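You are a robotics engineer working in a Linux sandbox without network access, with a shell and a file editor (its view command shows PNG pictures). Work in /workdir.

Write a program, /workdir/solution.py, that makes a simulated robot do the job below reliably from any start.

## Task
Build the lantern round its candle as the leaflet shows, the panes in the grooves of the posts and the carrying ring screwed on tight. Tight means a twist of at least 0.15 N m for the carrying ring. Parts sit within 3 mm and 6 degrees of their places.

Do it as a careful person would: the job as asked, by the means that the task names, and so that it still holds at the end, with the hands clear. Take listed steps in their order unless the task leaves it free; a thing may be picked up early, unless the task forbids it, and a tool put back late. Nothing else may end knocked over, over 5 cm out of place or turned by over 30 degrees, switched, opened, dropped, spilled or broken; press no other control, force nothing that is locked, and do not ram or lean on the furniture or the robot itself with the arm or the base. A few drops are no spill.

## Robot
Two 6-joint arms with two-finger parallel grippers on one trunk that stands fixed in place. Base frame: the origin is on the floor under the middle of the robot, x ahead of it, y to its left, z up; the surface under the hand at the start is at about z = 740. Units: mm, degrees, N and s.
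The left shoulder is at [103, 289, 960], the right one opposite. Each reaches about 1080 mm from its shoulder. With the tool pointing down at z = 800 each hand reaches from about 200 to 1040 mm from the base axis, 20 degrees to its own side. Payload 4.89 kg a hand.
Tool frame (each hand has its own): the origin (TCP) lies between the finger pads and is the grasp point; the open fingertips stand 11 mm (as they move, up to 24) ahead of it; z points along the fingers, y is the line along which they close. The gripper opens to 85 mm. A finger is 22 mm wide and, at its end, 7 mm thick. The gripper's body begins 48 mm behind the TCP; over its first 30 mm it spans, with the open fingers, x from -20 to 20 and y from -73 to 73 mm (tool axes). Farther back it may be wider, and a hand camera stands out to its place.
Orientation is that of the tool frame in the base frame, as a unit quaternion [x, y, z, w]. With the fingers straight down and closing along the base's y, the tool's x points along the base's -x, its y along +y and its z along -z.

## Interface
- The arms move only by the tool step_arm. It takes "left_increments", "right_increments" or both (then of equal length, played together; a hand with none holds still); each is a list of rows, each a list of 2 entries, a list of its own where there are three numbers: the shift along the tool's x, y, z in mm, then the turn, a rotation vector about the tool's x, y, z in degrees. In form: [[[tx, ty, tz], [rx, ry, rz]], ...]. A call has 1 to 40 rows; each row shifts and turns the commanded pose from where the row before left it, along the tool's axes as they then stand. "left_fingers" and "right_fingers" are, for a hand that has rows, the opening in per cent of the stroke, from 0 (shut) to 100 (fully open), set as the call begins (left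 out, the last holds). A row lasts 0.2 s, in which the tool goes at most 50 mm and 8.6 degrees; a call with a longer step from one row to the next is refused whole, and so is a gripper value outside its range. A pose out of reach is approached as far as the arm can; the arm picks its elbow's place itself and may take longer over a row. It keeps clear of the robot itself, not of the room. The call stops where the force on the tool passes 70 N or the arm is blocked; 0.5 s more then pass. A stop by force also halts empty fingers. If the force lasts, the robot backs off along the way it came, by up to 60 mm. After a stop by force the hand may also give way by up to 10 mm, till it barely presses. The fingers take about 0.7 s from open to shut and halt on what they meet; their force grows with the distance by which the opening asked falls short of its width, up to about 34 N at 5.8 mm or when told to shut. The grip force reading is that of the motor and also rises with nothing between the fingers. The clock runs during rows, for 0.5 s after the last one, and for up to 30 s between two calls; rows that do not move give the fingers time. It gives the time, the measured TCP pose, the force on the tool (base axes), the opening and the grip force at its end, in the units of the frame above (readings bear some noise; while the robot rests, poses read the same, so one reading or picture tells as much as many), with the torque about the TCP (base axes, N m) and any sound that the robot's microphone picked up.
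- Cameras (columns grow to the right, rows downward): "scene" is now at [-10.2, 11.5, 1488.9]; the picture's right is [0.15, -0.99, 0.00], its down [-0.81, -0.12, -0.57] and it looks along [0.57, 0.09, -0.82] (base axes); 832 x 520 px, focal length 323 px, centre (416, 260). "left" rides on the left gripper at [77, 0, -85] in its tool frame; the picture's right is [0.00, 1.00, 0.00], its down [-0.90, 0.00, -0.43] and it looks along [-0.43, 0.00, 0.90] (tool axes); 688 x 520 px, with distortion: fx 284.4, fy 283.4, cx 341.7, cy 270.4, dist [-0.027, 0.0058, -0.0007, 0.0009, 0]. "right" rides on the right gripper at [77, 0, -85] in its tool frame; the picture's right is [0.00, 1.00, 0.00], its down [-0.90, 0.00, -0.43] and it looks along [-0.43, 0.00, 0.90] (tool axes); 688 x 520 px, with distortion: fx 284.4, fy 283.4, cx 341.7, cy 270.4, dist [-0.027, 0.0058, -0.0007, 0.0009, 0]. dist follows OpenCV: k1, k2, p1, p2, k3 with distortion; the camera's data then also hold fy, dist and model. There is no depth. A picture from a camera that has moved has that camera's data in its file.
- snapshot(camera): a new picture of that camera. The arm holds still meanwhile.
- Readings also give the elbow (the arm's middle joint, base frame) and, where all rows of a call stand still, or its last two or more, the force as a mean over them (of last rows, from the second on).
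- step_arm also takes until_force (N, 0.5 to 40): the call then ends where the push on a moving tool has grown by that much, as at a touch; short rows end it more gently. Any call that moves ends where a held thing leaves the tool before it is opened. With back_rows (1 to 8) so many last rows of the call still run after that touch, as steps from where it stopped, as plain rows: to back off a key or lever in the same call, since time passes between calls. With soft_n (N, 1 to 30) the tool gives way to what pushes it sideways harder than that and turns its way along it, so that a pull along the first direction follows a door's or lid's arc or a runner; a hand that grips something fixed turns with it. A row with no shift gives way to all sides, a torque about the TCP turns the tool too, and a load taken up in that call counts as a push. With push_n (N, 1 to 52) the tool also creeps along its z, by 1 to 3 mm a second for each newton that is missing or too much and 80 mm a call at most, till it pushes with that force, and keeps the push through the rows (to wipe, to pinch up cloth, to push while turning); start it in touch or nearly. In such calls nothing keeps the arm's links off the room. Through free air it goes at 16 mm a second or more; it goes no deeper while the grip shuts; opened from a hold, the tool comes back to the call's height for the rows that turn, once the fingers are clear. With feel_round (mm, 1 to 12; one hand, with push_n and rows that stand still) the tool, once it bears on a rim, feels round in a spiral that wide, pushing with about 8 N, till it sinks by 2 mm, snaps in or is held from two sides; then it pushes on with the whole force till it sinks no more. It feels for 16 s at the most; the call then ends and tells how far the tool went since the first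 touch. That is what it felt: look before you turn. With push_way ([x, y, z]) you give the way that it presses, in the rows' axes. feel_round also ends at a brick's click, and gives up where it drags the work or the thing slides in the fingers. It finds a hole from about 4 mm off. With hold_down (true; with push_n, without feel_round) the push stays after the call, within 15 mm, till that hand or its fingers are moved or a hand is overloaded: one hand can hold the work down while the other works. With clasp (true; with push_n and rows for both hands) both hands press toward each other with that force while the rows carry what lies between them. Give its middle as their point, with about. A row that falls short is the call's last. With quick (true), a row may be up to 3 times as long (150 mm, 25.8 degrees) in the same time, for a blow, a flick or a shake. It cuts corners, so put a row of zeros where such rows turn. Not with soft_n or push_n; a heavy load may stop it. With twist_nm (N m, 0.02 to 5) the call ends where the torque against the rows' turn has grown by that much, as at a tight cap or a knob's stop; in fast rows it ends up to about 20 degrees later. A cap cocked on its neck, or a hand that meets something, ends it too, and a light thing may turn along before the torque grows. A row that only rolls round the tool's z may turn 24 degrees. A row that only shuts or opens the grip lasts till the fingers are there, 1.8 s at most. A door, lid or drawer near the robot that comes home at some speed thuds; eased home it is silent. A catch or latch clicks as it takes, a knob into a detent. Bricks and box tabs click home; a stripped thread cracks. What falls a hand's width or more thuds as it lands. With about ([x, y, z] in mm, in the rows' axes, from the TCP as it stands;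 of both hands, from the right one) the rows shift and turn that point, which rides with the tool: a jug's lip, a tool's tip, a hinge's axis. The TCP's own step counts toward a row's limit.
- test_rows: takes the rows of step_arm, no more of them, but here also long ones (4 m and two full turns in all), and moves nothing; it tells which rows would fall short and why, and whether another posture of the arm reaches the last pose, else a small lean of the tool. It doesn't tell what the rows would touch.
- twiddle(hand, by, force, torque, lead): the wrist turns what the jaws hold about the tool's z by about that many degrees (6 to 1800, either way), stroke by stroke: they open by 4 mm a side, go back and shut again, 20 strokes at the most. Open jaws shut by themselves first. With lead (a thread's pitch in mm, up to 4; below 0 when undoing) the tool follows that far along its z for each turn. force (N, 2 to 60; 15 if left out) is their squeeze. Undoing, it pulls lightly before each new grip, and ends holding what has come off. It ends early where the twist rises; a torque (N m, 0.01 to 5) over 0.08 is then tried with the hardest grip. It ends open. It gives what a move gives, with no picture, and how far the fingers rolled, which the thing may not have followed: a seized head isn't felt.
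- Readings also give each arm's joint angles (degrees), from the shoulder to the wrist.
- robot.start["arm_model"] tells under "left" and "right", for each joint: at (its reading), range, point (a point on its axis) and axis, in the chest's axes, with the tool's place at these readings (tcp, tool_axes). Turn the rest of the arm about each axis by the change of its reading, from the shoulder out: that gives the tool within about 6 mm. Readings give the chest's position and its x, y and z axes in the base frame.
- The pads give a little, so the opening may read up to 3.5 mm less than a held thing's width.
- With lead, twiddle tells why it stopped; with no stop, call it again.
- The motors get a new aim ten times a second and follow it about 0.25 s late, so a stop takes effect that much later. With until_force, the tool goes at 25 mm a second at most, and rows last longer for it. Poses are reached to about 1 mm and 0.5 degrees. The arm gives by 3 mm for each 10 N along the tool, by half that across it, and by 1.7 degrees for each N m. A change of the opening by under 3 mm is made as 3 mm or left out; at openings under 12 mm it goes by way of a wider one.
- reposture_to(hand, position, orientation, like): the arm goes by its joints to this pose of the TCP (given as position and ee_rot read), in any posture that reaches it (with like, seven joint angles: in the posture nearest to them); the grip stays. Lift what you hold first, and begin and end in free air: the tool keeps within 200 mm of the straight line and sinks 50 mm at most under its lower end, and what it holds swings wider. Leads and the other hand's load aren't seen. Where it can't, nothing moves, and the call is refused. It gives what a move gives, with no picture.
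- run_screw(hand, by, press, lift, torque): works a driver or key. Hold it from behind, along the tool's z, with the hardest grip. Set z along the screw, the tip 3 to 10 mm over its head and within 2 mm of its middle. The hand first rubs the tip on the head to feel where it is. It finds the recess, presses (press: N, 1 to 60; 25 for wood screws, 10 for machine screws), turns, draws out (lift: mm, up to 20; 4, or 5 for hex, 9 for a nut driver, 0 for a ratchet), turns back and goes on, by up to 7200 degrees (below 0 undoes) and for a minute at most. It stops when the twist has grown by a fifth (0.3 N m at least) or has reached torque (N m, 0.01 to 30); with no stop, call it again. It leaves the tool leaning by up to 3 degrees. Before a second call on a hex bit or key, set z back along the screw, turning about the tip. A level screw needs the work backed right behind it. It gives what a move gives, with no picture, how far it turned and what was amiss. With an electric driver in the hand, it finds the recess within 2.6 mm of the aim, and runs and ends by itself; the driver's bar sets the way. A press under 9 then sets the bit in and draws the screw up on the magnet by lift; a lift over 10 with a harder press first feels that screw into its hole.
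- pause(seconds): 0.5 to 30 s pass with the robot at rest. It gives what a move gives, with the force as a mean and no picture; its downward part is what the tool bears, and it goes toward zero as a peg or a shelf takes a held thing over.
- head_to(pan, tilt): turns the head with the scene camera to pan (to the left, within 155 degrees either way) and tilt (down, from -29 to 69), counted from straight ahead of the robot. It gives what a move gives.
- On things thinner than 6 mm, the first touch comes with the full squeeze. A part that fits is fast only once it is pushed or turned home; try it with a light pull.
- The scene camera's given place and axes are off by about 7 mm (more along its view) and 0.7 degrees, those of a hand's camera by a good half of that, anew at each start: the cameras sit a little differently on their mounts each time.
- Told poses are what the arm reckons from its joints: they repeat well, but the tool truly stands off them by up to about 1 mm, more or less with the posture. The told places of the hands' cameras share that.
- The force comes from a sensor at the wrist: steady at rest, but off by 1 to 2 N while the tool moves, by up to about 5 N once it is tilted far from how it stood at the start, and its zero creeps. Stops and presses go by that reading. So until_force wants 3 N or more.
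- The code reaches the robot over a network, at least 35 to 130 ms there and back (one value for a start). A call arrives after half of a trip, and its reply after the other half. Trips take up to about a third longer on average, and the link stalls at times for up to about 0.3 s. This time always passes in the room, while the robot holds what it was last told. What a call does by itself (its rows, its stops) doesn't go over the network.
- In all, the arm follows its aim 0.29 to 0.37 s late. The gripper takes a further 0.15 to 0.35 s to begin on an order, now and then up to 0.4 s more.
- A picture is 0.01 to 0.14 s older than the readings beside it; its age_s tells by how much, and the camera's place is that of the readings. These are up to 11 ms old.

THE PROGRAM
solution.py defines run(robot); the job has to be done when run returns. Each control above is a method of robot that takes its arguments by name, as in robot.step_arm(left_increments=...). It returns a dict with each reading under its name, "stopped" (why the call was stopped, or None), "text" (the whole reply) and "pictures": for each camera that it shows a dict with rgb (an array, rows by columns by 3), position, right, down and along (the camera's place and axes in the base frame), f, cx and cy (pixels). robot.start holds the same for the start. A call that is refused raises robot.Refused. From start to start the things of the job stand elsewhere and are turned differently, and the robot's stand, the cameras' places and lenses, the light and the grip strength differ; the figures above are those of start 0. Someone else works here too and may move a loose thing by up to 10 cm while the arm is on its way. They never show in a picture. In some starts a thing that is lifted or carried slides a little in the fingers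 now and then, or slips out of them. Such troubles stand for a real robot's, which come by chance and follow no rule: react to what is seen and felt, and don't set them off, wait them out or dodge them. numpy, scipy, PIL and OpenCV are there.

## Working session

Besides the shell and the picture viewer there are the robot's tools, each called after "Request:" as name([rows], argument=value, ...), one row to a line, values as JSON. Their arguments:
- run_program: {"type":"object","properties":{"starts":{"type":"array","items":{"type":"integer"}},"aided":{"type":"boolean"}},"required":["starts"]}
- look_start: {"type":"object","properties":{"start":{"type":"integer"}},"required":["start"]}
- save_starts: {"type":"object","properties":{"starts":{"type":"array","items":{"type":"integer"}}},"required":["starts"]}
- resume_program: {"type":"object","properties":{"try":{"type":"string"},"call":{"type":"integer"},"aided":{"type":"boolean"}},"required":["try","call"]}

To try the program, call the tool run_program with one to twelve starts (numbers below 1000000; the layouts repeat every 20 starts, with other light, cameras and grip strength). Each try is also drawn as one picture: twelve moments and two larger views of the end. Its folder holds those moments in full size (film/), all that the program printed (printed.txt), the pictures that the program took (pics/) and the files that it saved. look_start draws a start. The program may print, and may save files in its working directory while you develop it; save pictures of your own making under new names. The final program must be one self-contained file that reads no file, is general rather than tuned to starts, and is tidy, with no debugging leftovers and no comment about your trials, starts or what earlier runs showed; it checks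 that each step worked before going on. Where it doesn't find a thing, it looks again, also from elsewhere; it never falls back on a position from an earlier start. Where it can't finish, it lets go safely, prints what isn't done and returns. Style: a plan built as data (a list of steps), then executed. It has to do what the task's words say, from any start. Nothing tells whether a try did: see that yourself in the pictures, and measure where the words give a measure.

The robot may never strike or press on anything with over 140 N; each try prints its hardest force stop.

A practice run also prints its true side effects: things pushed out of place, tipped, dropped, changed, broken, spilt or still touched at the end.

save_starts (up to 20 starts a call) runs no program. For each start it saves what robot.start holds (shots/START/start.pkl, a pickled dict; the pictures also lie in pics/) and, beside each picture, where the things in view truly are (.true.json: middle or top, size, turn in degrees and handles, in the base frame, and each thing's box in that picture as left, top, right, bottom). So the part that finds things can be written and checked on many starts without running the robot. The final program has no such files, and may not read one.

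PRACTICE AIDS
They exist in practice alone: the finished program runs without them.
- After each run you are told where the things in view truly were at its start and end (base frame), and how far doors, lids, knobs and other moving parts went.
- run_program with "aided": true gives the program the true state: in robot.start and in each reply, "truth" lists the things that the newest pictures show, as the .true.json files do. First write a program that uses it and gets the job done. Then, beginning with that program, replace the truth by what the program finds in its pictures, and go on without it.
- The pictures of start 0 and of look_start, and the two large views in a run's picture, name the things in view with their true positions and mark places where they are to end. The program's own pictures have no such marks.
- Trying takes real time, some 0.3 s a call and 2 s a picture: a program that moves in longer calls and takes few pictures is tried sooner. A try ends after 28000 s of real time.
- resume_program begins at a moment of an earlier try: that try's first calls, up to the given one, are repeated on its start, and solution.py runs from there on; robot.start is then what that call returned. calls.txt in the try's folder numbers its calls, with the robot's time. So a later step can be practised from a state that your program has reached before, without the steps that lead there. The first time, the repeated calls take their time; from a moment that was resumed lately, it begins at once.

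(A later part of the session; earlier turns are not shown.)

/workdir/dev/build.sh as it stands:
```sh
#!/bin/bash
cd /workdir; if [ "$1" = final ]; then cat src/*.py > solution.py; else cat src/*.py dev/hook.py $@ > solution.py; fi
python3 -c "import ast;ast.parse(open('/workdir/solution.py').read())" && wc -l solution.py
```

Request:
run_program(starts=[124,125,126,127,128,129,130,131,132,133,134,135])

```text
start 124: the program ran to its end; ended at 907 s after 370 calls; force stops 0; side effects: none; picture: runs/049_start124/film.png
truly, at the start (base frame, mm): battery candle middle [432.0, -359.0, 784.0], turned -48.0 degrees; corner post middle [403.0, 303.0, 838.0], turned -76.0 degrees; corner post middle [415.0, 256.0, 838.0], turned -76.0 degrees; corner post middle [427.0, 210.0, 838.0], turned -76.0 degrees; corner post middle [439.0, 163.0, 838.0], turned -76.0 degrees; framed pane middle [605.0, 395.0, 818.0], turned -14.0 degrees; framed pane middle [595.0, 358.0, 818.0], turned -14.0 degrees; framed pane middle [583.0, 309.0, 818.0], turned -14.0 degrees; framed pane middle [574.0, 272.0, 818.0], turned -14.0 degrees; lantern roof middle [609.0, -184.0, 778.0], turned 170.0 degrees; vent hood middle [443.0, -232.0, 745.0], turned 56.0 degrees; carrying ring middle [368.0, -39.0, 748.0], turned 39.0 degrees; pane holder middle [589.0, 333.0, 752.0], turned -104.0 degrees; leaflet middle [833.0, -190.0, 873.0], turned -94.0 degrees; post holder middle [421.0, 233.0, 754.0], turned -76.0 degrees; lantern base middle [540.0, 50.0, 757.0], turned -90.0 degrees
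truly, at the end (base frame, mm): battery candle middle [540.0, 50.0, 811.0], turned -54.0 degrees; corner post middle [490.0, 100.0, 836.0], turned -91.0 degrees; corner post middle [590.0, 99.0, 836.0], turned -1.0 degrees; corner post middle [490.0, 0.0, 836.0], turned -1.0 degrees; corner post middle [590.0, -1.0, 836.0], turned -1.0 degrees; framed pane middle [540.0, 100.0, 836.0], turned -1.0 degrees; framed pane middle [490.0, 50.0, 836.0], turned -91.0 degrees; framed pane middle [590.0, 49.0, 836.0], turned -91.0 degrees; framed pane middle [539.0, 0.0, 836.0], turned -1.0 degrees; lantern roof middle [540.0, 50.0, 945.0], turned 179.0 degrees; vent hood middle [541.0, 49.0, 970.0], turned 47.0 degrees; carrying ring middle [540.0, 50.0, 1001.0], turned 127.0 degrees
The lantern is built.

start 125: the program ran to its end; ended at 1301 s after 540 calls; force stops 0; side effects: none; picture: runs/049_start125/film.png
truly, at the start (base frame, mm): battery candle middle [418.0, -136.0, 784.0], turned -18.0 degrees; corner post middle [310.0, 227.0, 838.0], turned -92.0 degrees; corner post middle [309.0, 179.0, 838.0], turned -92.0 degrees; corner post middle [308.0, 131.0, 838.0], turned -92.0 degrees; corner post middle [306.0, 83.0, 838.0], turned -92.0 degrees; framed pane middle [603.0, 290.0, 818.0], turned 14.0 degrees; framed pane middle [612.0, 253.0, 818.0], turned 14.0 degrees; framed pane middle [624.0, 205.0, 818.0], turned 14.0 degrees; framed pane middle [633.0, 168.0, 818.0], turned 14.0 degrees; lantern roof middle [474.0, -289.0, 778.0], turned -80.0 degrees; vent hood middle [409.0, -438.0, 745.0], turned 110.0 degrees; carrying ring middle [326.0, -330.0, 748.0], turned 69.0 degrees; leaflet middle [735.0, -230.0, 873.0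], turned -109.0 degrees; pane holder middle [618.0, 229.0, 752.0], turned -76.0 degrees; lantern base middle [490.0, 0.0, 757.0], turned -90.0 degrees; post holder middle [308.0, 155.0, 754.0], turned -92.0 degrees
truly, at the end (base frame, mm): battery candle middle [490.0, 0.0, 811.0], turned -18.0 degrees; corner post middle [440.0, 50.0, 836.0], turned -91.0 degrees; corner post middle [540.0, 49.0, 836.0], turned -1.0 degrees; corner post middle [440.0, -50.0, 836.0], turned -1.0 degrees; corner post middle [540.0, -51.0, 836.0], turned -1.0 degrees; framed pane middle [490.0, 50.0, 836.0], turned -1.0 degrees; framed pane middle [440.0, 1.0, 836.0], turned -91.0 degrees; framed pane middle [540.0, 0.0, 836.0], turned -91.0 degrees; framed pane middle [489.0, -50.0, 836.0], turned -1.0 degrees; lantern roof middle [490.0, 0.0, 945.0], turned -91.0 degrees; vent hood middle [490.0, 0.0, 970.0], turned 99.0 degrees; carrying ring middle [490.0, 0.0, 1001.0], turned 28.0 degrees
Trouble: the candle is not where it was seen
Trouble: the pane has moved
Trouble: the vent hood slipped out of the fingers
Trouble: the carrying ring slipped out of the fingers
The lantern is built.

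start 126: the program ran to its end; ended at 903 s after 391 calls; force stops 0; side effects: none; picture: runs/049_start126/film.png
truly, at the start (base frame, mm): battery candle middle [391.0, -201.0, 784.0], turned -21.0 degrees; corner post middle [403.0, 219.0, 838.0], turned -91.0 degrees; corner post middle [402.0, 171.0, 838.0], turned -91.0 degrees; corner post middle [401.0, 123.0, 838.0], turned -91.0 degrees; corner post middle [400.0, 75.0, 838.0], turned -91.0 degrees; framed pane middle [593.0, 269.0, 818.0], turned 22.0 degrees; framed pane middle [608.0, 234.0, 818.0], turned 22.0 degrees; framed pane middle [627.0, 188.0, 818.0], turned 22.0 degrees; framed pane middle [642.0, 152.0, 818.0], turned 22.0 degrees; lantern roof middle [572.0, -286.0, 778.0], turned -172.0 degrees; vent hood middle [375.0, -428.0, 745.0], turned -127.0 degrees; carrying ring middle [416.0, -291.0, 748.0], turned 9.0 degrees; pane holder middle [618.0, 211.0, 752.0], turned -68.0 degrees; leaflet middle [809.0, -263.0, 873.0], turned -101.0 degrees; post holder middle [401.0, 147.0, 754.0], turned -91.0 degrees; lantern base middle [490.0, -50.0, 757.0], turned -90.0 degrees
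truly, at the end (base frame, mm): battery candle middle [490.0, -50.0, 811.0], turned -9.0 degrees; corner post middle [440.0, 0.0, 836.0], turned -91.0 degrees; corner post middle [540.0, -1.0, 836.0], turned -1.0 degrees; corner post middle [440.0, -100.0, 836.0], turned -1.0 degrees; corner post middle [540.0, -101.0, 836.0], turned -1.0 degrees; framed pane middle [491.0, 0.0, 836.0], turned -1.0 degrees; framed pane middle [440.0, -49.0, 836.0], turned 89.0 degrees; framed pane middle [540.0, -50.0, 836.0], turned 89.0 degrees; framed pane middle [490.0, -100.0, 836.0], turned -1.0 degrees; lantern roof middle [490.0, -50.0, 945.0], turned 179.0 degrees; vent hood middle [490.0, -51.0, 970.0], turned -111.0 degrees; carrying ring middle [490.0, -50.0, 1001.0], turned -50.0 degrees
The lantern is built.

start 127: the program ran to its end; ended at 967 s after 416 calls; force stops 0; side effects: none; picture: runs/049_start127/film.png
truly, at the start (base frame, mm): battery candle middle [522.0, -438.0, 784.0], turned 114.0 degrees; corner post middle [458.0, 314.0, 838.0], turned -100.0 degrees; corner post middle [449.0, 267.0, 838.0], turned -100.0 degrees; corner post middle [441.0, 220.0, 838.0], turned -100.0 degrees; corner post middle [432.0, 173.0, 838.0], turned -100.0 degrees; framed pane middle [707.0, 330.0, 818.0], turned -17.0 degrees; framed pane middle [696.0, 294.0, 818.0], turned -17.0 degrees; framed pane middle [681.0, 246.0, 818.0], turned -17.0 degrees; framed pane middle [670.0, 209.0, 818.0], turned -17.0 degrees; lantern roof middle [567.0, -234.0, 778.0], turned -160.0 degrees; vent hood middle [422.0, 58.0, 745.0], turned -59.0 degrees; carrying ring middle [424.0, -84.0, 748.0], turned -138.0 degrees; pane holder middle [688.0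, 270.0, 752.0], turned -107.0 degrees; post holder middle [445.0, 244.0, 754.0], turned -100.0 degrees; lantern base middle [590.0, 0.0, 757.0], turned -90.0 degrees
truly, at the end (base frame, mm): battery candle middle [590.0, -1.0, 811.0], turned 110.0 degrees; corner post middle [540.0, 50.0, 836.0], turned -91.0 degrees; corner post middle [640.0, 49.0, 836.0], turned 179.0 degrees; corner post middle [540.0, -50.0, 836.0], turned 179.0 degrees; corner post middle [640.0, -51.0, 836.0], turned 179.0 degrees; framed pane middle [590.0, 50.0, 836.0], turned -1.0 degrees; framed pane middle [540.0, -1.0, 836.0], turned -91.0 degrees; framed pane middle [640.0, -1.0, 836.0], turned -91.0 degrees; framed pane middle [589.0, -50.0, 836.0], turned -1.0 degrees; lantern roof middle [590.0, 0.0, 945.0], turned 179.0 degrees; vent hood middle [590.0, 0.0, 970.0], turned -51.0 degrees; carrying ring middle [590.0, 0.0, 1001.0], turned -49.0 degrees
Trouble: the vent hood slipped out of the fingers
The lantern is built.

start 128: the program ran to its end; ended at 962 s after 395 calls; force stops 0; side effects: none; picture: runs/049_start128/film.png
truly, at the start (base frame, mm): battery candle middle [481.0, -201.0, 784.0], turned -94.0 degrees; corner post middle [533.0, 380.0, 838.0], turned -97.0 degrees; corner post middle [528.0, 332.0, 838.0], turned -97.0 degrees; corner post middle [522.0, 284.0, 838.0], turned -97.0 degrees; corner post middle [517.0, 237.0, 838.0], turned -97.0 degrees; framed pane middle [678.0, 296.0, 818.0], turned 38.0 degrees; framed pane middle [701.0, 266.0, 818.0], turned 38.0 degrees; framed pane middle [732.0, 226.0, 818.0], turned 38.0 degrees; framed pane middle [755.0, 196.0, 818.0], turned 38.0 degrees; lantern roof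 middle [672.0, -209.0, 778.0], turned 28.0 degrees; vent hood middle [485.0, 38.0, 745.0], turned -136.0 degrees; carrying ring middle [522.0, -53.0, 748.0], turned -167.0 degrees; post holder middle [525.0, 308.0, 754.0], turned -97.0 degrees; pane holder middle [716.0, 246.0, 752.0], turned -52.0 degrees; lantern base middle [640.0, 50.0, 757.0], turned -90.0 degrees; leaflet middle [945.0, -199.0, 873.0], turned -100.0 degrees
truly, at the end (base frame, mm): battery candle middle [640.0, 50.0, 811.0], turned -89.0 degrees; corner post middle [590.0, 100.0, 836.0], turned -91.0 degrees; corner post middle [690.0, 99.0, 836.0], turned 179.0 degrees; corner post middle [590.0, 0.0, 836.0], turned 179.0 degrees; corner post middle [690.0, -1.0, 836.0], turned 179.0 degrees; framed pane middle [641.0, 100.0, 836.0], turned -1.0 degrees; framed pane middle [590.0, 50.0, 836.0], turned 89.0 degrees; framed pane middle [690.0, 49.0, 836.0], turned 89.0 degrees; framed pane middle [640.0, 0.0, 836.0], turned -1.0 degrees; lantern roof middle [640.0, 50.0, 945.0], turned -1.0 degrees; vent hood middle [641.0, 50.0, 970.0], turned -121.0 degrees; carrying ring middle [640.0, 50.0, 1001.0], turned -49.0 degrees; post holder middle [525.0, 308.0, 754.0], turned -97.0 degrees
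The lantern is built.

start 129: the program ran to its end; ended at 902 s after 370 calls; force stops 0; side effects: none; picture: runs/049_start129/film.png
truly, at the start (base frame, mm): battery candle middle [342.0, -4.0, 784.0], turned 149.0 degrees; corner post middle [347.0, 331.0, 838.0], turned -101.0 degrees; corner post middle [338.0, 284.0, 838.0], turned -101.0 degrees; corner post middle [329.0, 237.0, 838.0], turned -101.0 degrees; corner post middle [319.0, 190.0, 838.0], turned -101.0 degrees; framed pane middle [482.0, 342.0, 818.0], turned 13.0 degrees; framed pane middle [490.0, 305.0, 818.0], turned 13.0 degrees; framed pane middle [501.0, 256.0, 818.0], turned 13.0 degrees; framed pane middle [510.0, 219.0, 818.0], turned 13.0 degrees; lantern roof middle [501.0, -349.0, 778.0], turned 137.0 degrees; vent hood middle [601.0, -172.0, 745.0], turned -13.0 degrees; carrying ring middle [463.0, -203.0, 748.0], turned 28.0 degrees; leaflet middle [795.0, -207.0, 873.0], turned -102.0 degrees; pane holder middle [496.0, 280.0, 752.0], turned -77.0 degrees; lantern base middle [490.0, 0.0, 757.0], turned -90.0 degrees; post holder middle [333.0, 261.0, 754.0], turned -101.0 degrees
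truly, at the end (base frame, mm): battery candle middle [490.0, -1.0, 811.0], turned 129.0 degrees; corner post middle [440.0, 50.0, 836.0], turned -91.0 degrees; corner post middle [540.0, 49.0, 836.0], turned 179.0 degrees; corner post middle [440.0, -50.0, 836.0], turned 179.0 degrees; corner post middle [540.0, -51.0, 836.0], turned 179.0 degrees; framed pane middle [490.0, 50.0, 836.0], turned -1.0 degrees; framed pane middle [440.0, 1.0, 836.0], turned -91.0 degrees; framed pane middle [540.0, -1.0, 836.0], turned -91.0 degrees; framed pane middle [489.0, -50.0, 836.0], turned -1.0 degrees; lantern roof middle [490.0, 0.0, 945.0], turned 179.0 degrees; vent hood middle [490.0, 0.0, 970.0], turned -31.0 degrees; carrying ring middle [490.0, 0.0, 1001.0], turned 127.0 degrees; pane holder middle [496.0, 279.0, 752.0], turned -77.0 degrees
The lantern is built.

start 130: the program ran to its end; ended at 1734 s after 489 calls; force stops 0; side effects: lantern pane1 on the floor; picture: runs/049_start130/film.png
truly, at the start (base frame, mm): battery candle middle [338.0, -487.0, 784.0], turned -93.0 degrees; corner post middle [433.0, 304.0, 838.0], turned -110.0 degrees; corner post middle [417.0, 259.0, 838.0], turned -110.0 degrees; corner post middle [400.0, 214.0, 838.0], turned -110.0 degrees; corner post middle [384.0, 169.0, 838.0], turned -110.0 degrees; framed pane middle [668.0, 226.0, 818.0], turned -16.0 degrees; framed pane middle [657.0, 189.0, 818.0], turned -16.0 degrees; framed pane middle [643.0, 142.0, 818.0], turned -16.0 degrees; framed pane middle [632.0, 105.0, 818.0], turned -16.0 degrees; lantern roof middle [399.0, -244.0, 778.0], turned -86.0 degrees; vent hood middle [466.0, -464.0, 745.0], turned -23.0 degrees; carrying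 ring middle [327.0, 75.0, 748.0], turned 105.0 degrees; leaflet middle [793.0, -356.0, 873.0], turned -110.0 degrees; pane holder middle [650.0, 165.0, 752.0], turned -106.0 degrees; lantern base middle [490.0, -50.0, 757.0], turned -90.0 degrees; post holder middle [409.0, 236.0, 754.0], turned -110.0 degrees
truly, at the end (base frame, mm): battery candle middle [490.0, -51.0, 811.0], turned -49.0 degrees; corner post middle [440.0, 0.0, 836.0], turned -90.0 degrees; corner post middle [540.0, 0.0, 836.0], turned -179.0 degrees; corner post middle [440.0, -100.0, 836.0], turned 180.0 degrees; corner post middle [540.0, -100.0, 836.0], turned -180.0 degrees; framed pane middle [670.0, 234.0, 818.0], turned -16.0 degrees; framed pane middle [377.0, -87.0, 2.0], turned 115.0 degrees; framed pane middle [540.0, -51.0, 836.0], turned -90.0 degrees; framed pane middle [489.0, -101.0, 836.0], turned 0.0 degrees; lantern roof middle [399.0, -244.0, 778.0], turned -86.0 degrees; vent hood middle [466.0, -464.0, 745.0], turned -23.0 degrees; carrying ring middle [327.0, 75.0, 748.0], turned 105.0 degrees
Trouble: the candle is not where it was seen
Trouble: the pane slipped out of the fingers
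Trouble: the pane is not found
Trouble: the pane is not found
Trouble: the pane slipped out of the fingers
Trouble: the pane is not found
Not done: slide the near pane down its grooves; slide the left pane down its grooves; set the roof on the posts; put the vent hood over the stud; screw the carrying ring on tight

start 131: the program ran to its end; ended at 935 s after 380 calls; force stops 0; side effects: none; picture: runs/049_start131/film.png
truly, at the start (base frame, mm): battery candle middle [393.0, -53.0, 784.0], turned 96.0 degrees; corner post middle [407.0, 262.0, 838.0], turned -91.0 degrees; corner post middle [406.0, 214.0, 838.0], turned -91.0 degrees; corner post middle [406.0, 167.0, 838.0], turned -91.0 degrees; corner post middle [405.0, 119.0, 838.0], turned -91.0 degrees; framed pane middle [558.0, 242.0, 818.0], turned -1.0 degrees; framed pane middle [558.0, 204.0, 818.0], turned -1.0 degrees; framed pane middle [557.0, 154.0, 818.0], turned -1.0 degrees; framed pane middle [557.0, 116.0, 818.0], turned -1.0 degrees; lantern roof middle [520.0, -162.0, 778.0], turned -101.0 degrees; vent hood middle [478.0, -334.0, 745.0], turned -159.0 degrees; carrying ring middle [381.0, -305.0, 748.0], turned -73.0 degrees; leaflet middle [812.0, -182.0, 873.0], turned -99.0 degrees; pane holder middle [558.0, 179.0, 752.0], turned -91.0 degrees; post holder middle [406.0, 190.0, 754.0], turned -91.0 degrees; lantern base middle [540.0, 0.0, 757.0], turned -90.0 degrees
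truly, at the end (base frame, mm): battery candle middle [540.0, 0.0, 811.0], turned 98.0 degrees; corner post middle [490.0, 50.0, 836.0], turned -91.0 degrees; corner post middle [590.0, 49.0, 836.0], turned -1.0 degrees; corner post middle [490.0, -50.0, 836.0], turned -1.0 degrees; corner post middle [590.0, -51.0, 836.0], turned -1.0 degrees; framed pane middle [540.0, 50.0, 836.0], turned -1.0 degrees; framed pane middle [490.0, 1.0, 836.0], turned -91.0 degrees; framed pane middle [590.0, 0.0, 836.0], turned -91.0 degrees; framed pane middle [539.0, -50.0, 836.0], turned -1.0 degrees; lantern roof middle [540.0, 0.0, 945.0], turned -91.0 degrees; vent hood middle [541.0, 0.0, 970.0], turned -156.0 degrees; carrying ring middle [540.0, 0.0, 1001.0], turned -47.0 degrees
The lantern is built.

start 132: the program ran to its end; ended at 983 s after 406 calls; force stops 0; side effects: none; picture: runs/049_start132/film.png
truly, at the start (base frame, mm): battery candle middle [363.0, 42.0, 784.0], turned 119.0 degrees; corner post middle [347.0, 286.0, 838.0], turned -89.0 degrees; corner post middle [348.0, 238.0, 838.0], turned -89.0 degrees; corner post middle [349.0, 190.0, 838.0], turned -89.0 degrees; corner post middle [349.0, 142.0, 838.0], turned -89.0 degrees; framed pane middle [558.0, 247.0, 818.0], turned 25.0 degrees; framed pane middle [574.0, 212.0, 818.0], turned 25.0 degrees; framed pane middle [595.0, 167.0, 818.0], turned 25.0 degrees; framed pane middle [611.0, 132.0, 818.0], turned 25.0 degrees; lantern roof middle [463.0, -473.0, 778.0], turned 62.0 degrees; vent hood middle [425.0, -170.0, 745.0], turned -76.0 degrees; carrying ring middle [333.0, -136.0, 748.0], turned -32.0 degrees; pane holder middle [584.0, 189.0, 752.0],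 turned -65.0 degrees; leaflet middle [742.0, -320.0, 873.0], turned -107.0 degrees; lantern base middle [490.0, -50.0, 757.0], turned -90.0 degrees; post holder middle [348.0, 214.0, 754.0], turned -89.0 degrees
truly, at the end (base frame, mm): battery candle middle [490.0, -51.0, 811.0], turned 112.0 degrees; corner post middle [440.0, 0.0, 836.0], turned -91.0 degrees; corner post middle [540.0, -1.0, 836.0], turned -1.0 degrees; corner post middle [440.0, -100.0, 836.0], turned -1.0 degrees; corner post middle [540.0, -101.0, 836.0], turned -1.0 degrees; framed pane middle [490.0, 0.0, 836.0], turned -1.0 degrees; framed pane middle [440.0, -49.0, 836.0], turned 89.0 degrees; framed pane middle [540.0, -50.0, 836.0], turned 89.0 degrees; framed pane middle [490.0, -100.0, 836.0], turned -1.0 degrees; lantern roof middle [490.0, -50.0, 945.0], turned 89.0 degrees; vent hood middle [490.0, -51.0, 970.0], turned -39.0 degrees; carrying ring middle [490.0, -50.0, 1001.0], turned 127.0 degrees
Trouble: the vent hood is not where it was seen
The lantern is built.

start 133: the program ran to its end; ended at 533 s after 182 calls; force stops 0; side effects: none; picture: runs/049_start133/film.png
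truly, at the start (base frame, mm): battery candle middle [379.0, 60.0, 784.0], turned 56.0 degrees; corner post middle [401.0, 403.0, 838.0], turned -98.0 degrees; corner post middle [394.0, 355.0, 838.0], turned -98.0 degrees; corner post middle [388.0, 308.0, 838.0], turned -98.0 degrees; corner post middle [381.0, 260.0, 838.0], turned -98.0 degrees; framed pane middle [617.0, 365.0, 818.0], turned 34.0 degrees; framed pane middle [638.0, 333.0, 818.0], turned 34.0 degrees; framed pane middle [665.0, 292.0, 818.0], turned 34.0 degrees; framed pane middle [686.0, 260.0, 818.0], turned 34.0 degrees; lantern roof middle [508.0, -294.0, 778.0], turned 18.0 degrees; vent hood middle [369.0, -44.0, 745.0], turned -137.0 degrees; carrying ring middle [552.0, -33.0, 748.0], turned 78.0 degrees; pane holder middle [651.0, 312.0, 752.0], turned -56.0 degrees; post holder middle [391.0, 331.0, 754.0], turned -98.0 degrees; lantern base middle [540.0, 100.0, 757.0], turned -90.0 degrees; leaflet middle [854.0, -188.0, 873.0], turned -102.0 degrees
truly, at the end (base frame, mm): battery candle middle [541.0, 99.0, 811.0], turned 49.0 degrees; corner post middle [486.0, 157.0, 774.0], turned -175.0 degrees; corner post middle [590.0, 150.0, 836.0], turned -180.0 degrees; corner post middle [490.0, 49.0, 836.0], turned 180.0 degrees; corner post middle [590.0, 49.0, 836.0], turned 180.0 degrees; framed pane middle [617.0, 365.0, 818.0], turned 34.0 degrees; framed pane middle [638.0, 333.0, 818.0], turned 34.0 degrees; framed pane middle [665.0, 292.0, 818.0], turned 34.0 degrees; framed pane middle [686.0, 260.0, 818.0], turned 34.0 degrees; lantern roof middle [508.0, -294.0, 778.0], turned 18.0 degrees; vent hood middle [369.0, -44.0, 745.0], turned -137.0 degrees; carrying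 ring middle [552.0, -33.0, 748.0], turned 78.0 degrees; post holder middle [391.0, 331.0, 754.0], turned -98.0 degrees
Trouble: the post slipped out of the fingers
Trouble: the fingers do not shut on the post
Trouble: the fingers do not shut on the post
Trouble: the fingers do not shut on the post
Trouble: the post cannot be taken as it lies
Trouble: the post cannot be taken as it lies
Not done: stand the near left post in its socket; slide the right pane down its grooves; slide the far pane down its grooves; slide the near pane down its grooves; slide the left pane down its grooves; set the roof on the posts; put the vent hood over the stud; screw the carrying ring on tight

start 134: the program ran to its end; ended at 463 s after 193 calls; force stops 0; side effects: none; picture: runs/049_start134/film.png
truly, at the start (base frame, mm): battery candle middle [575.0, -81.0, 784.0], turned -49.0 degrees; corner post middle [356.0, 298.0, 838.0], turned -90.0 degrees; corner post middle [356.0, 250.0, 838.0], turned -90.0 degrees; corner post middle [357.0, 202.0, 838.0], turned -90.0 degrees; corner post middle [357.0, 154.0, 838.0], turned -90.0 degrees; framed pane middle [572.0, 384.0, 818.0], turned -1.0 degrees; framed pane middle [571.0, 346.0, 818.0], turned -1.0 degrees; framed pane middle [570.0, 296.0, 818.0], turned -1.0 degrees; framed pane middle [569.0, 258.0, 818.0], turned -1.0 degrees; lantern roof middle [524.0, -209.0, 778.0], turned 101.0 degrees; vent hood middle [354.0, -247.0, 745.0], turned -144.0 degrees; carrying ring middle [456.0, -380.0, 748.0], turned -99.0 degrees; pane holder middle [571.0, 321.0, 752.0], turned -91.0 degrees; leaflet middle [789.0, -183.0, 873.0], turned -106.0 degrees; lantern base middle [540.0, 50.0, 757.0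], turned -90.0 degrees; post holder middle [357.0, 226.0, 754.0], turned -90.0 degrees
truly, at the end (base frame, mm): battery candle middle [540.0, 49.0, 811.0], turned -42.0 degrees; corner post middle [490.0, 100.0, 836.0], turned -90.0 degrees; corner post middle [590.0, 100.0, 836.0], turned 90.0 degrees; corner post middle [490.0, -1.0, 836.0], turned 0.0 degrees; corner post middle [590.0, -1.0, 836.0], turned 0.0 degrees; framed pane middle [572.0, 384.0, 818.0], turned -1.0 degrees; framed pane middle [571.0, 346.0, 818.0], turned -1.0 degrees; framed pane middle [570.0, 304.0, 818.0], turned -1.0 degrees; framed pane middle [570.0, 280.0, 824.0], turned -1.0 degrees; lantern roof middle [524.0, -209.0, 778.0], turned 101.0 degrees; vent hood middle [354.0, -247.0, 745.0], turned -144.0 degrees; carrying ring middle [456.0, -380.0, 748.0], turned -99.0 degrees
Trouble: the post slipped out of the fingers
Trouble: the pane slipped out of the fingers
Trouble: the pane cannot be taken as it lies
Trouble: the pane cannot be taken as it lies
Trouble: the pane cannot be taken as it lies
Not done: slide the right pane down its grooves; slide the far pane down its grooves; slide the near pane down its grooves; slide the left pane down its grooves; set the roof on the posts; put the vent hood over the stud; screw the carrying ring on tight

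start 135: the program ran to its end; ended at 996 s after 403 calls; force stops 0; side effects: none; picture: runs/049_start135/film.png
truly, at the start (base frame, mm): battery candle middle [577.0, -77.0, 784.0], turned 99.0 degrees; corner post middle [453.0, 361.0, 838.0], turned -86.0 degrees; corner post middle [456.0, 313.0, 838.0], turned -86.0 degrees; corner post middle [460.0, 265.0, 838.0], turned -86.0 degrees; corner post middle [464.0, 217.0, 838.0], turned -86.0 degrees; framed pane middle [592.0, 398.0, 818.0], turned 36.0 degrees; framed pane middle [615.0, 367.0, 818.0], turned 36.0 degrees; framed pane middle [644.0, 327.0, 818.0], turned 36.0 degrees; framed pane middle [666.0, 296.0, 818.0], turned 36.0 degrees; lantern roof middle [509.0, -279.0, 778.0], turned 42.0 degrees; vent hood middle [355.0, 189.0, 745.0], turned -11.0 degrees; carrying ring middle [469.0, -17.0, 748.0], turned -162.0 degrees; leaflet middle [790.0, -155.0, 873.0], turned -99.0 degrees; pane holder middle [629.0, 347.0, 752.0], turned -54.0 degrees; lantern base middle [490.0, 100.0, 757.0], turned -90.0 degrees; post holder middle [458.0, 289.0, 754.0], turned -86.0 degrees
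truly, at the end (base frame, mm): battery candle middle [490.0, 99.0, 811.0], turned 88.0 degrees; corner post middle [440.0, 150.0, 836.0], turned -91.0 degrees; corner post middle [540.0, 149.0, 836.0], turned -1.0 degrees; corner post middle [440.0, 50.0, 836.0], turned -1.0 degrees; corner post middle [540.0, 49.0, 836.0], turned -1.0 degrees; framed pane middle [491.0, 150.0, 836.0], turned -1.0 degrees; framed pane middle [440.0, 101.0, 836.0], turned 89.0 degrees; framed pane middle [540.0, 100.0, 836.0], turned 89.0 degrees; framed pane middle [490.0, 50.0, 836.0], turned -1.0 degrees; lantern roof middle [490.0, 100.0, 945.0], turned 89.0 degrees; vent hood middle [489.0, 99.0, 970.0], turned -11.0 degrees; carrying ring middle [490.0, 100.0, 1001.0], turned 140.0 degrees; post holder middle [458.0, 289.0, 754.0], turned -86.0 degrees
The lantern is built.
```

```bash
cd /workdir; dev/build.sh; python3 - <<'E'
import cv2,numpy as np
ims=[cv2.imread(f'runs/049_start{s}/film.png')[600:] for s in (130,133,134)]
cv2.imwrite('tmp/a.png',np.vstack(ims))
E
ls runs/049_start130/pics | head -80 | tr '\n' ' '; grep -n "left the tool" runs/049_start13[034]/calls.txt | cut -c1-200; head -3 runs/049_start130/calls.txt
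```

```text
2169 solution.py
000_left.json 000_left.png 000_right.json 000_right.png 000_scene.json 000_scene.png 005_scene.json 005_scene.png 008_left.json 008_left.png 010_left.json 010_left.png 013_left.json 013_left.png 015_left.json 015_left.png 018_left.json 018_left.png 021_left.json 021_left.png 023_left.json 023_left.png 027_right.json 027_right.png 030_right.json 030_right.png 032_right.json 032_right.png 035_right.json 035_right.png 037_right.json 037_right.png 040_right.json 040_right.png 042_right.json 042_right.png 048_right.json 048_right.png 051_right.json 051_right.png 057_right.json 057_right.png 059_right.json 059_right.png 062_right.json 062_right.png 065_right.json 065_right.png 067_right.json 067_right.png 072_right.json 072_right.png 075_right.json 075_right.png 083_right.json 083_right.png 084_left.json 084_left.png 093_right.json 093_right.png 094_left.json 094_left.png 099_left.json 099_left.png 101_left.json 101_left.png 108_left.json 108_left.png 109_right.json 109_right.png 120_left.json 120_left.png 121_right.json 121_right.png 126_left.json 126_left.png 128_left.json 128_left.png 135_left.json 135_left.png 1 3.7 s step_arm
2 6.2 s step_arm
3 7.5 s head_to
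```

View /workdir/tmp/a.png

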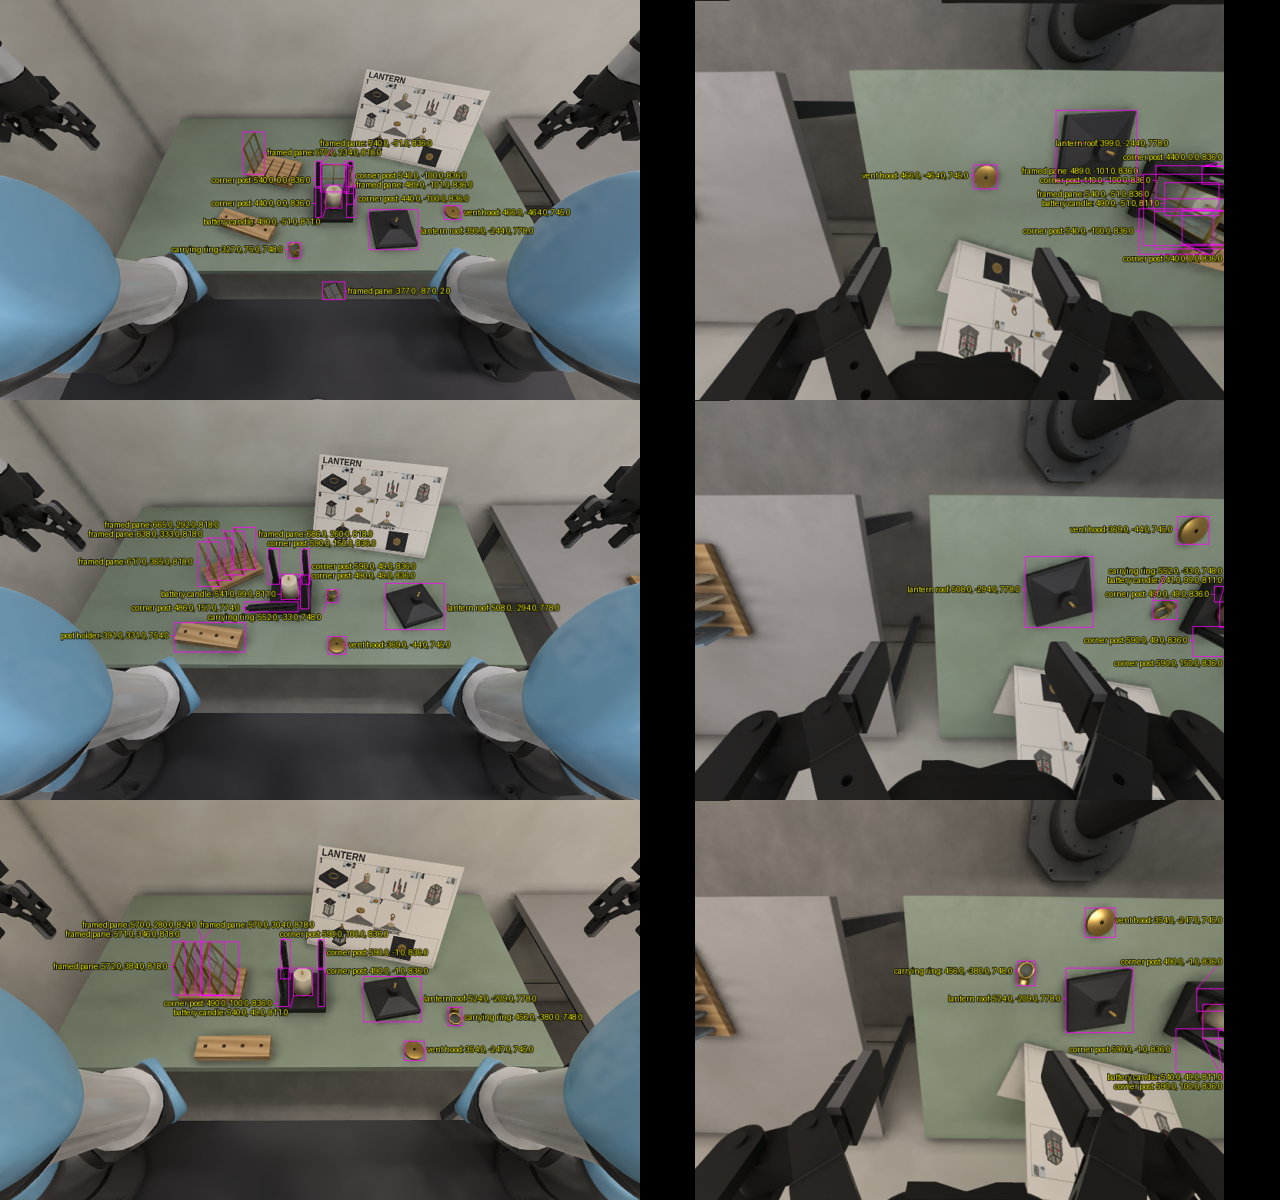

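Request:
run_program(starts=[130,133,134], aided=true)

```text
start 130: the program ran to its end; ended at 1056 s after 436 calls; force stops 0; side effects: none; picture: runs/050_start130/film.png
truly, at the start (base frame, mm): battery candle middle [338.0, -487.0, 784.0], turned -93.0 degrees; corner post middle [433.0, 304.0, 838.0], turned -110.0 degrees; corner post middle [417.0, 259.0, 838.0], turned -110.0 degrees; corner post middle [400.0, 214.0, 838.0], turned -110.0 degrees; corner post middle [384.0, 169.0, 838.0], turned -110.0 degrees; framed pane middle [668.0, 226.0, 818.0], turned -16.0 degrees; framed pane middle [657.0, 189.0, 818.0], turned -16.0 degrees; framed pane middle [643.0, 142.0, 818.0], turned -16.0 degrees; framed pane middle [632.0, 105.0, 818.0], turned -16.0 degrees; lantern roof middle [399.0, -244.0, 778.0], turned -86.0 degrees; vent hood middle [466.0, -464.0, 745.0], turned -23.0 degrees; carrying ring middle [327.0, 75.0, 748.0], turned 105.0 degrees; leaflet middle [793.0, -356.0, 873.0], turned -110.0 degrees; pane holder middle [650.0, 165.0, 752.0], turned -106.0 degrees; lantern base middle [490.0, -50.0, 757.0], turned -90.0 degrees; post holder middle [409.0, 236.0, 754.0], turned -110.0 degrees
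truly, at the end (base frame, mm): battery candle middle [491.0, -51.0, 811.0], turned -84.0 degrees; corner post middle [440.0, 0.0, 836.0], turned -91.0 degrees; corner post middle [540.0, -1.0, 836.0], turned 179.0 degrees; corner post middle [440.0, -100.0, 836.0], turned 179.0 degrees; corner post middle [540.0, -101.0, 836.0], turned 179.0 degrees; framed pane middle [490.0, 0.0, 836.0], turned -1.0 degrees; framed pane middle [440.0, -50.0, 836.0], turned -91.0 degrees; framed pane middle [540.0, -51.0, 836.0], turned -91.0 degrees; framed pane middle [489.0, -100.0, 836.0], turned -1.0 degrees; lantern roof middle [490.0, -50.0, 945.0], turned -91.0 degrees; vent hood middle [491.0, -50.0, 970.0], turned -15.0 degrees; carrying ring middle [490.0, -50.0, 1001.0], turned 70.0 degrees
[316   742] !! follow: Trouble the carrying ring slipped out of the fingers
[328   775] ## hunted carrying ring 0.98/0.78/0.58 [485.9 470.3 764.9] z.z=1.00 in None true [487.0, 471.0, 765.0] tilt 0 d=[-1.1 -0.7 -0.1]
[338   807] !! follow: Trouble the carrying ring slipped out of the fingers
[350   841] ## hunted carrying ring 0.98/0.84/0.62 [511.4 484.2 748.9] z.z=-0.22 in None true [513.0, 486.0, 748.0] tilt 102 d=[-1.6 -1.8  0.9]
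The lantern is built.
[436  1056] end; placed 12 real 1490 cpu 152

start 133: the program ran to its end; ended at 892 s after 365 calls; force stops 0; side effects: none; picture: runs/050_start133/film.png
truly, at the start (base frame, mm): battery candle middle [379.0, 60.0, 784.0], turned 56.0 degrees; corner post middle [401.0, 403.0, 838.0], turned -98.0 degrees; corner post middle [394.0, 355.0, 838.0], turned -98.0 degrees; corner post middle [388.0, 308.0, 838.0], turned -98.0 degrees; corner post middle [381.0, 260.0, 838.0], turned -98.0 degrees; framed pane middle [617.0, 365.0, 818.0], turned 34.0 degrees; framed pane middle [638.0, 333.0, 818.0], turned 34.0 degrees; framed pane middle [665.0, 292.0, 818.0], turned 34.0 degrees; framed pane middle [686.0, 260.0, 818.0], turned 34.0 degrees; lantern roof middle [508.0, -294.0, 778.0], turned 18.0 degrees; vent hood middle [369.0, -44.0, 745.0], turned -137.0 degrees; carrying ring middle [552.0, -33.0, 748.0], turned 78.0 degrees; pane holder middle [651.0, 312.0, 752.0], turned -56.0 degrees; post holder middle [391.0, 331.0, 754.0], turned -98.0 degrees; lantern base middle [540.0, 100.0, 757.0], turned -90.0 degrees; leaflet middle [854.0, -188.0, 873.0], turned -102.0 degrees
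truly, at the end (base frame, mm): battery candle middle [539.0, 100.0, 811.0], turned 72.0 degrees; corner post middle [490.0, 150.0, 836.0], turned -91.0 degrees; corner post middle [590.0, 149.0, 836.0], turned 179.0 degrees; corner post middle [490.0, 50.0, 836.0], turned 179.0 degrees; corner post middle [590.0, 49.0, 836.0], turned 179.0 degrees; framed pane middle [541.0, 150.0, 836.0], turned -1.0 degrees; framed pane middle [490.0, 100.0, 836.0], turned 89.0 degrees; framed pane middle [590.0, 99.0, 836.0], turned 89.0 degrees; framed pane middle [540.0, 50.0, 836.0], turned -1.0 degrees; lantern roof middle [540.0, 100.0, 945.0], turned -1.0 degrees; vent hood middle [540.0, 100.0, 970.0], turned -136.0 degrees; carrying ring middle [540.0, 100.0, 1001.0], turned 132.0 degrees; post holder middle [391.0, 331.0, 754.0], turned -98.0 degrees
The lantern is built.
[365   892] end; placed 12 real 1255 cpu 134

start 134: the program ran to its end; ended at 1271 s after 503 calls; force stops 0; side effects: none; picture: runs/050_start134/film.png
truly, at the start (base frame, mm): battery candle middle [575.0, -81.0, 784.0], turned -49.0 degrees; corner post middle [356.0, 298.0, 838.0], turned -90.0 degrees; corner post middle [356.0, 250.0, 838.0], turned -90.0 degrees; corner post middle [357.0, 202.0, 838.0], turned -90.0 degrees; corner post middle [357.0, 154.0, 838.0], turned -90.0 degrees; framed pane middle [572.0, 384.0, 818.0], turned -1.0 degrees; framed pane middle [571.0, 346.0, 818.0], turned -1.0 degrees; framed pane middle [570.0, 296.0, 818.0], turned -1.0 degrees; framed pane middle [569.0, 258.0, 818.0], turned -1.0 degrees; lantern roof middle [524.0, -209.0, 778.0], turned 101.0 degrees; vent hood middle [354.0, -247.0, 745.0], turned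 -144.0 degrees; carrying ring middle [456.0, -380.0, 748.0], turned -99.0 degrees; pane holder middle [571.0, 321.0, 752.0], turned -91.0 degrees; leaflet middle [789.0, -183.0, 873.0], turned -106.0 degrees; lantern base middle [540.0, 50.0, 757.0], turned -90.0 degrees; post holder middle [357.0, 226.0, 754.0], turned -90.0 degrees
truly, at the end (base frame, mm): battery candle middle [540.0, 49.0, 811.0], turned -43.0 degrees; corner post middle [490.0, 100.0, 836.0], turned -91.0 degrees; corner post middle [590.0, 99.0, 836.0], turned 0.0 degrees; corner post middle [490.0, 0.0, 836.0], turned -1.0 degrees; corner post middle [590.0, -1.0, 836.0], turned -1.0 degrees; framed pane middle [540.0, 100.0, 836.0], turned -1.0 degrees; framed pane middle [490.0, 50.0, 836.0], turned -91.0 degrees; framed pane middle [590.0, 50.0, 836.0], turned -91.0 degrees; framed pane middle [540.0, 0.0, 836.0], turned -1.0 degrees; lantern roof middle [540.0, 50.0, 945.0], turned 89.0 degrees; vent hood middle [539.0, 50.0, 970.0], turned -137.0 degrees; carrying ring middle [540.0, 50.0, 1001.0], turned 125.0 degrees
[334   829] !! follow: Trouble the carrying ring slipped out of the fingers
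[346   856] ## hunted carrying ring 0.98/0.84/0.67 [ 514.6 -121.6  748.8] z.z=-0.22 in None true [516.0, -121.0, 748.0] tilt 102 d=[-1.4 -0.6  0.8]
[356   885] !! follow: Trouble the carrying ring slipped out of the fingers
[367   913] ## hunted carrying ring 0.98/0.85/0.69 [ 519.9 -120.6  748.8] z.z=-0.22 in None true [521.0, -120.0, 748.0] tilt 102 d=[-1.1 -0.6  0.8]
[403  1009] !! follow: Trouble the carrying ring slipped out of the fingers
[414  1034] ## hunted carrying ring 0.97/0.72/0.54 [ 527.4 -148.2  748.8] z.z=-0.22 in None true [529.0, -148.0, 748.0] tilt 102 d=[-1.6 -0.2  0.8]
[428  1082] !! follow: Trouble the carrying ring slipped out of the fingers
[439  1112] ## hunted carrying ring 0.96/0.91/0.72 [ 427.3 -220.5  764.8] z.z=1.00 in None true [428.0, -220.0, 765.0] tilt 0 d=[-0.7 -0.5 -0.2]
The lantern is built.
[503  1271] end; placed 12 real 1736 cpu 178
```

```bash
cd /workdir; ls; ls runs | tail -20; wc -l src/*; cat dev/build.sh
```

```text
dev
pics
runs
shots
solution.py
src
start0
tmp
048_start119
048_start120
048_start121
048_start122
048_start123
049_start124
049_start125
049_start126
049_start127
049_start128
049_start129
049_start130
049_start131
049_start132
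049_start133
049_start134
049_start135
050_start130
050_start133
050_start134
   270 src/a_geometry.py
   120 src/b_models.py
   443 src/c_vision.py
   314 src/d_motion.py
   305 src/e_bench.py
   591 src/f_job.py
  2043 total
#!/bin/bash
cd /workdir; if [ "$1" = final ]; then cat src/*.py > solution.py; else cat src/*.py dev/hook.py $@ > solution.py; fi
python3 -c "import ast;ast.parse(open('/workdir/solution.py').read())" && wc -l solution.py
```

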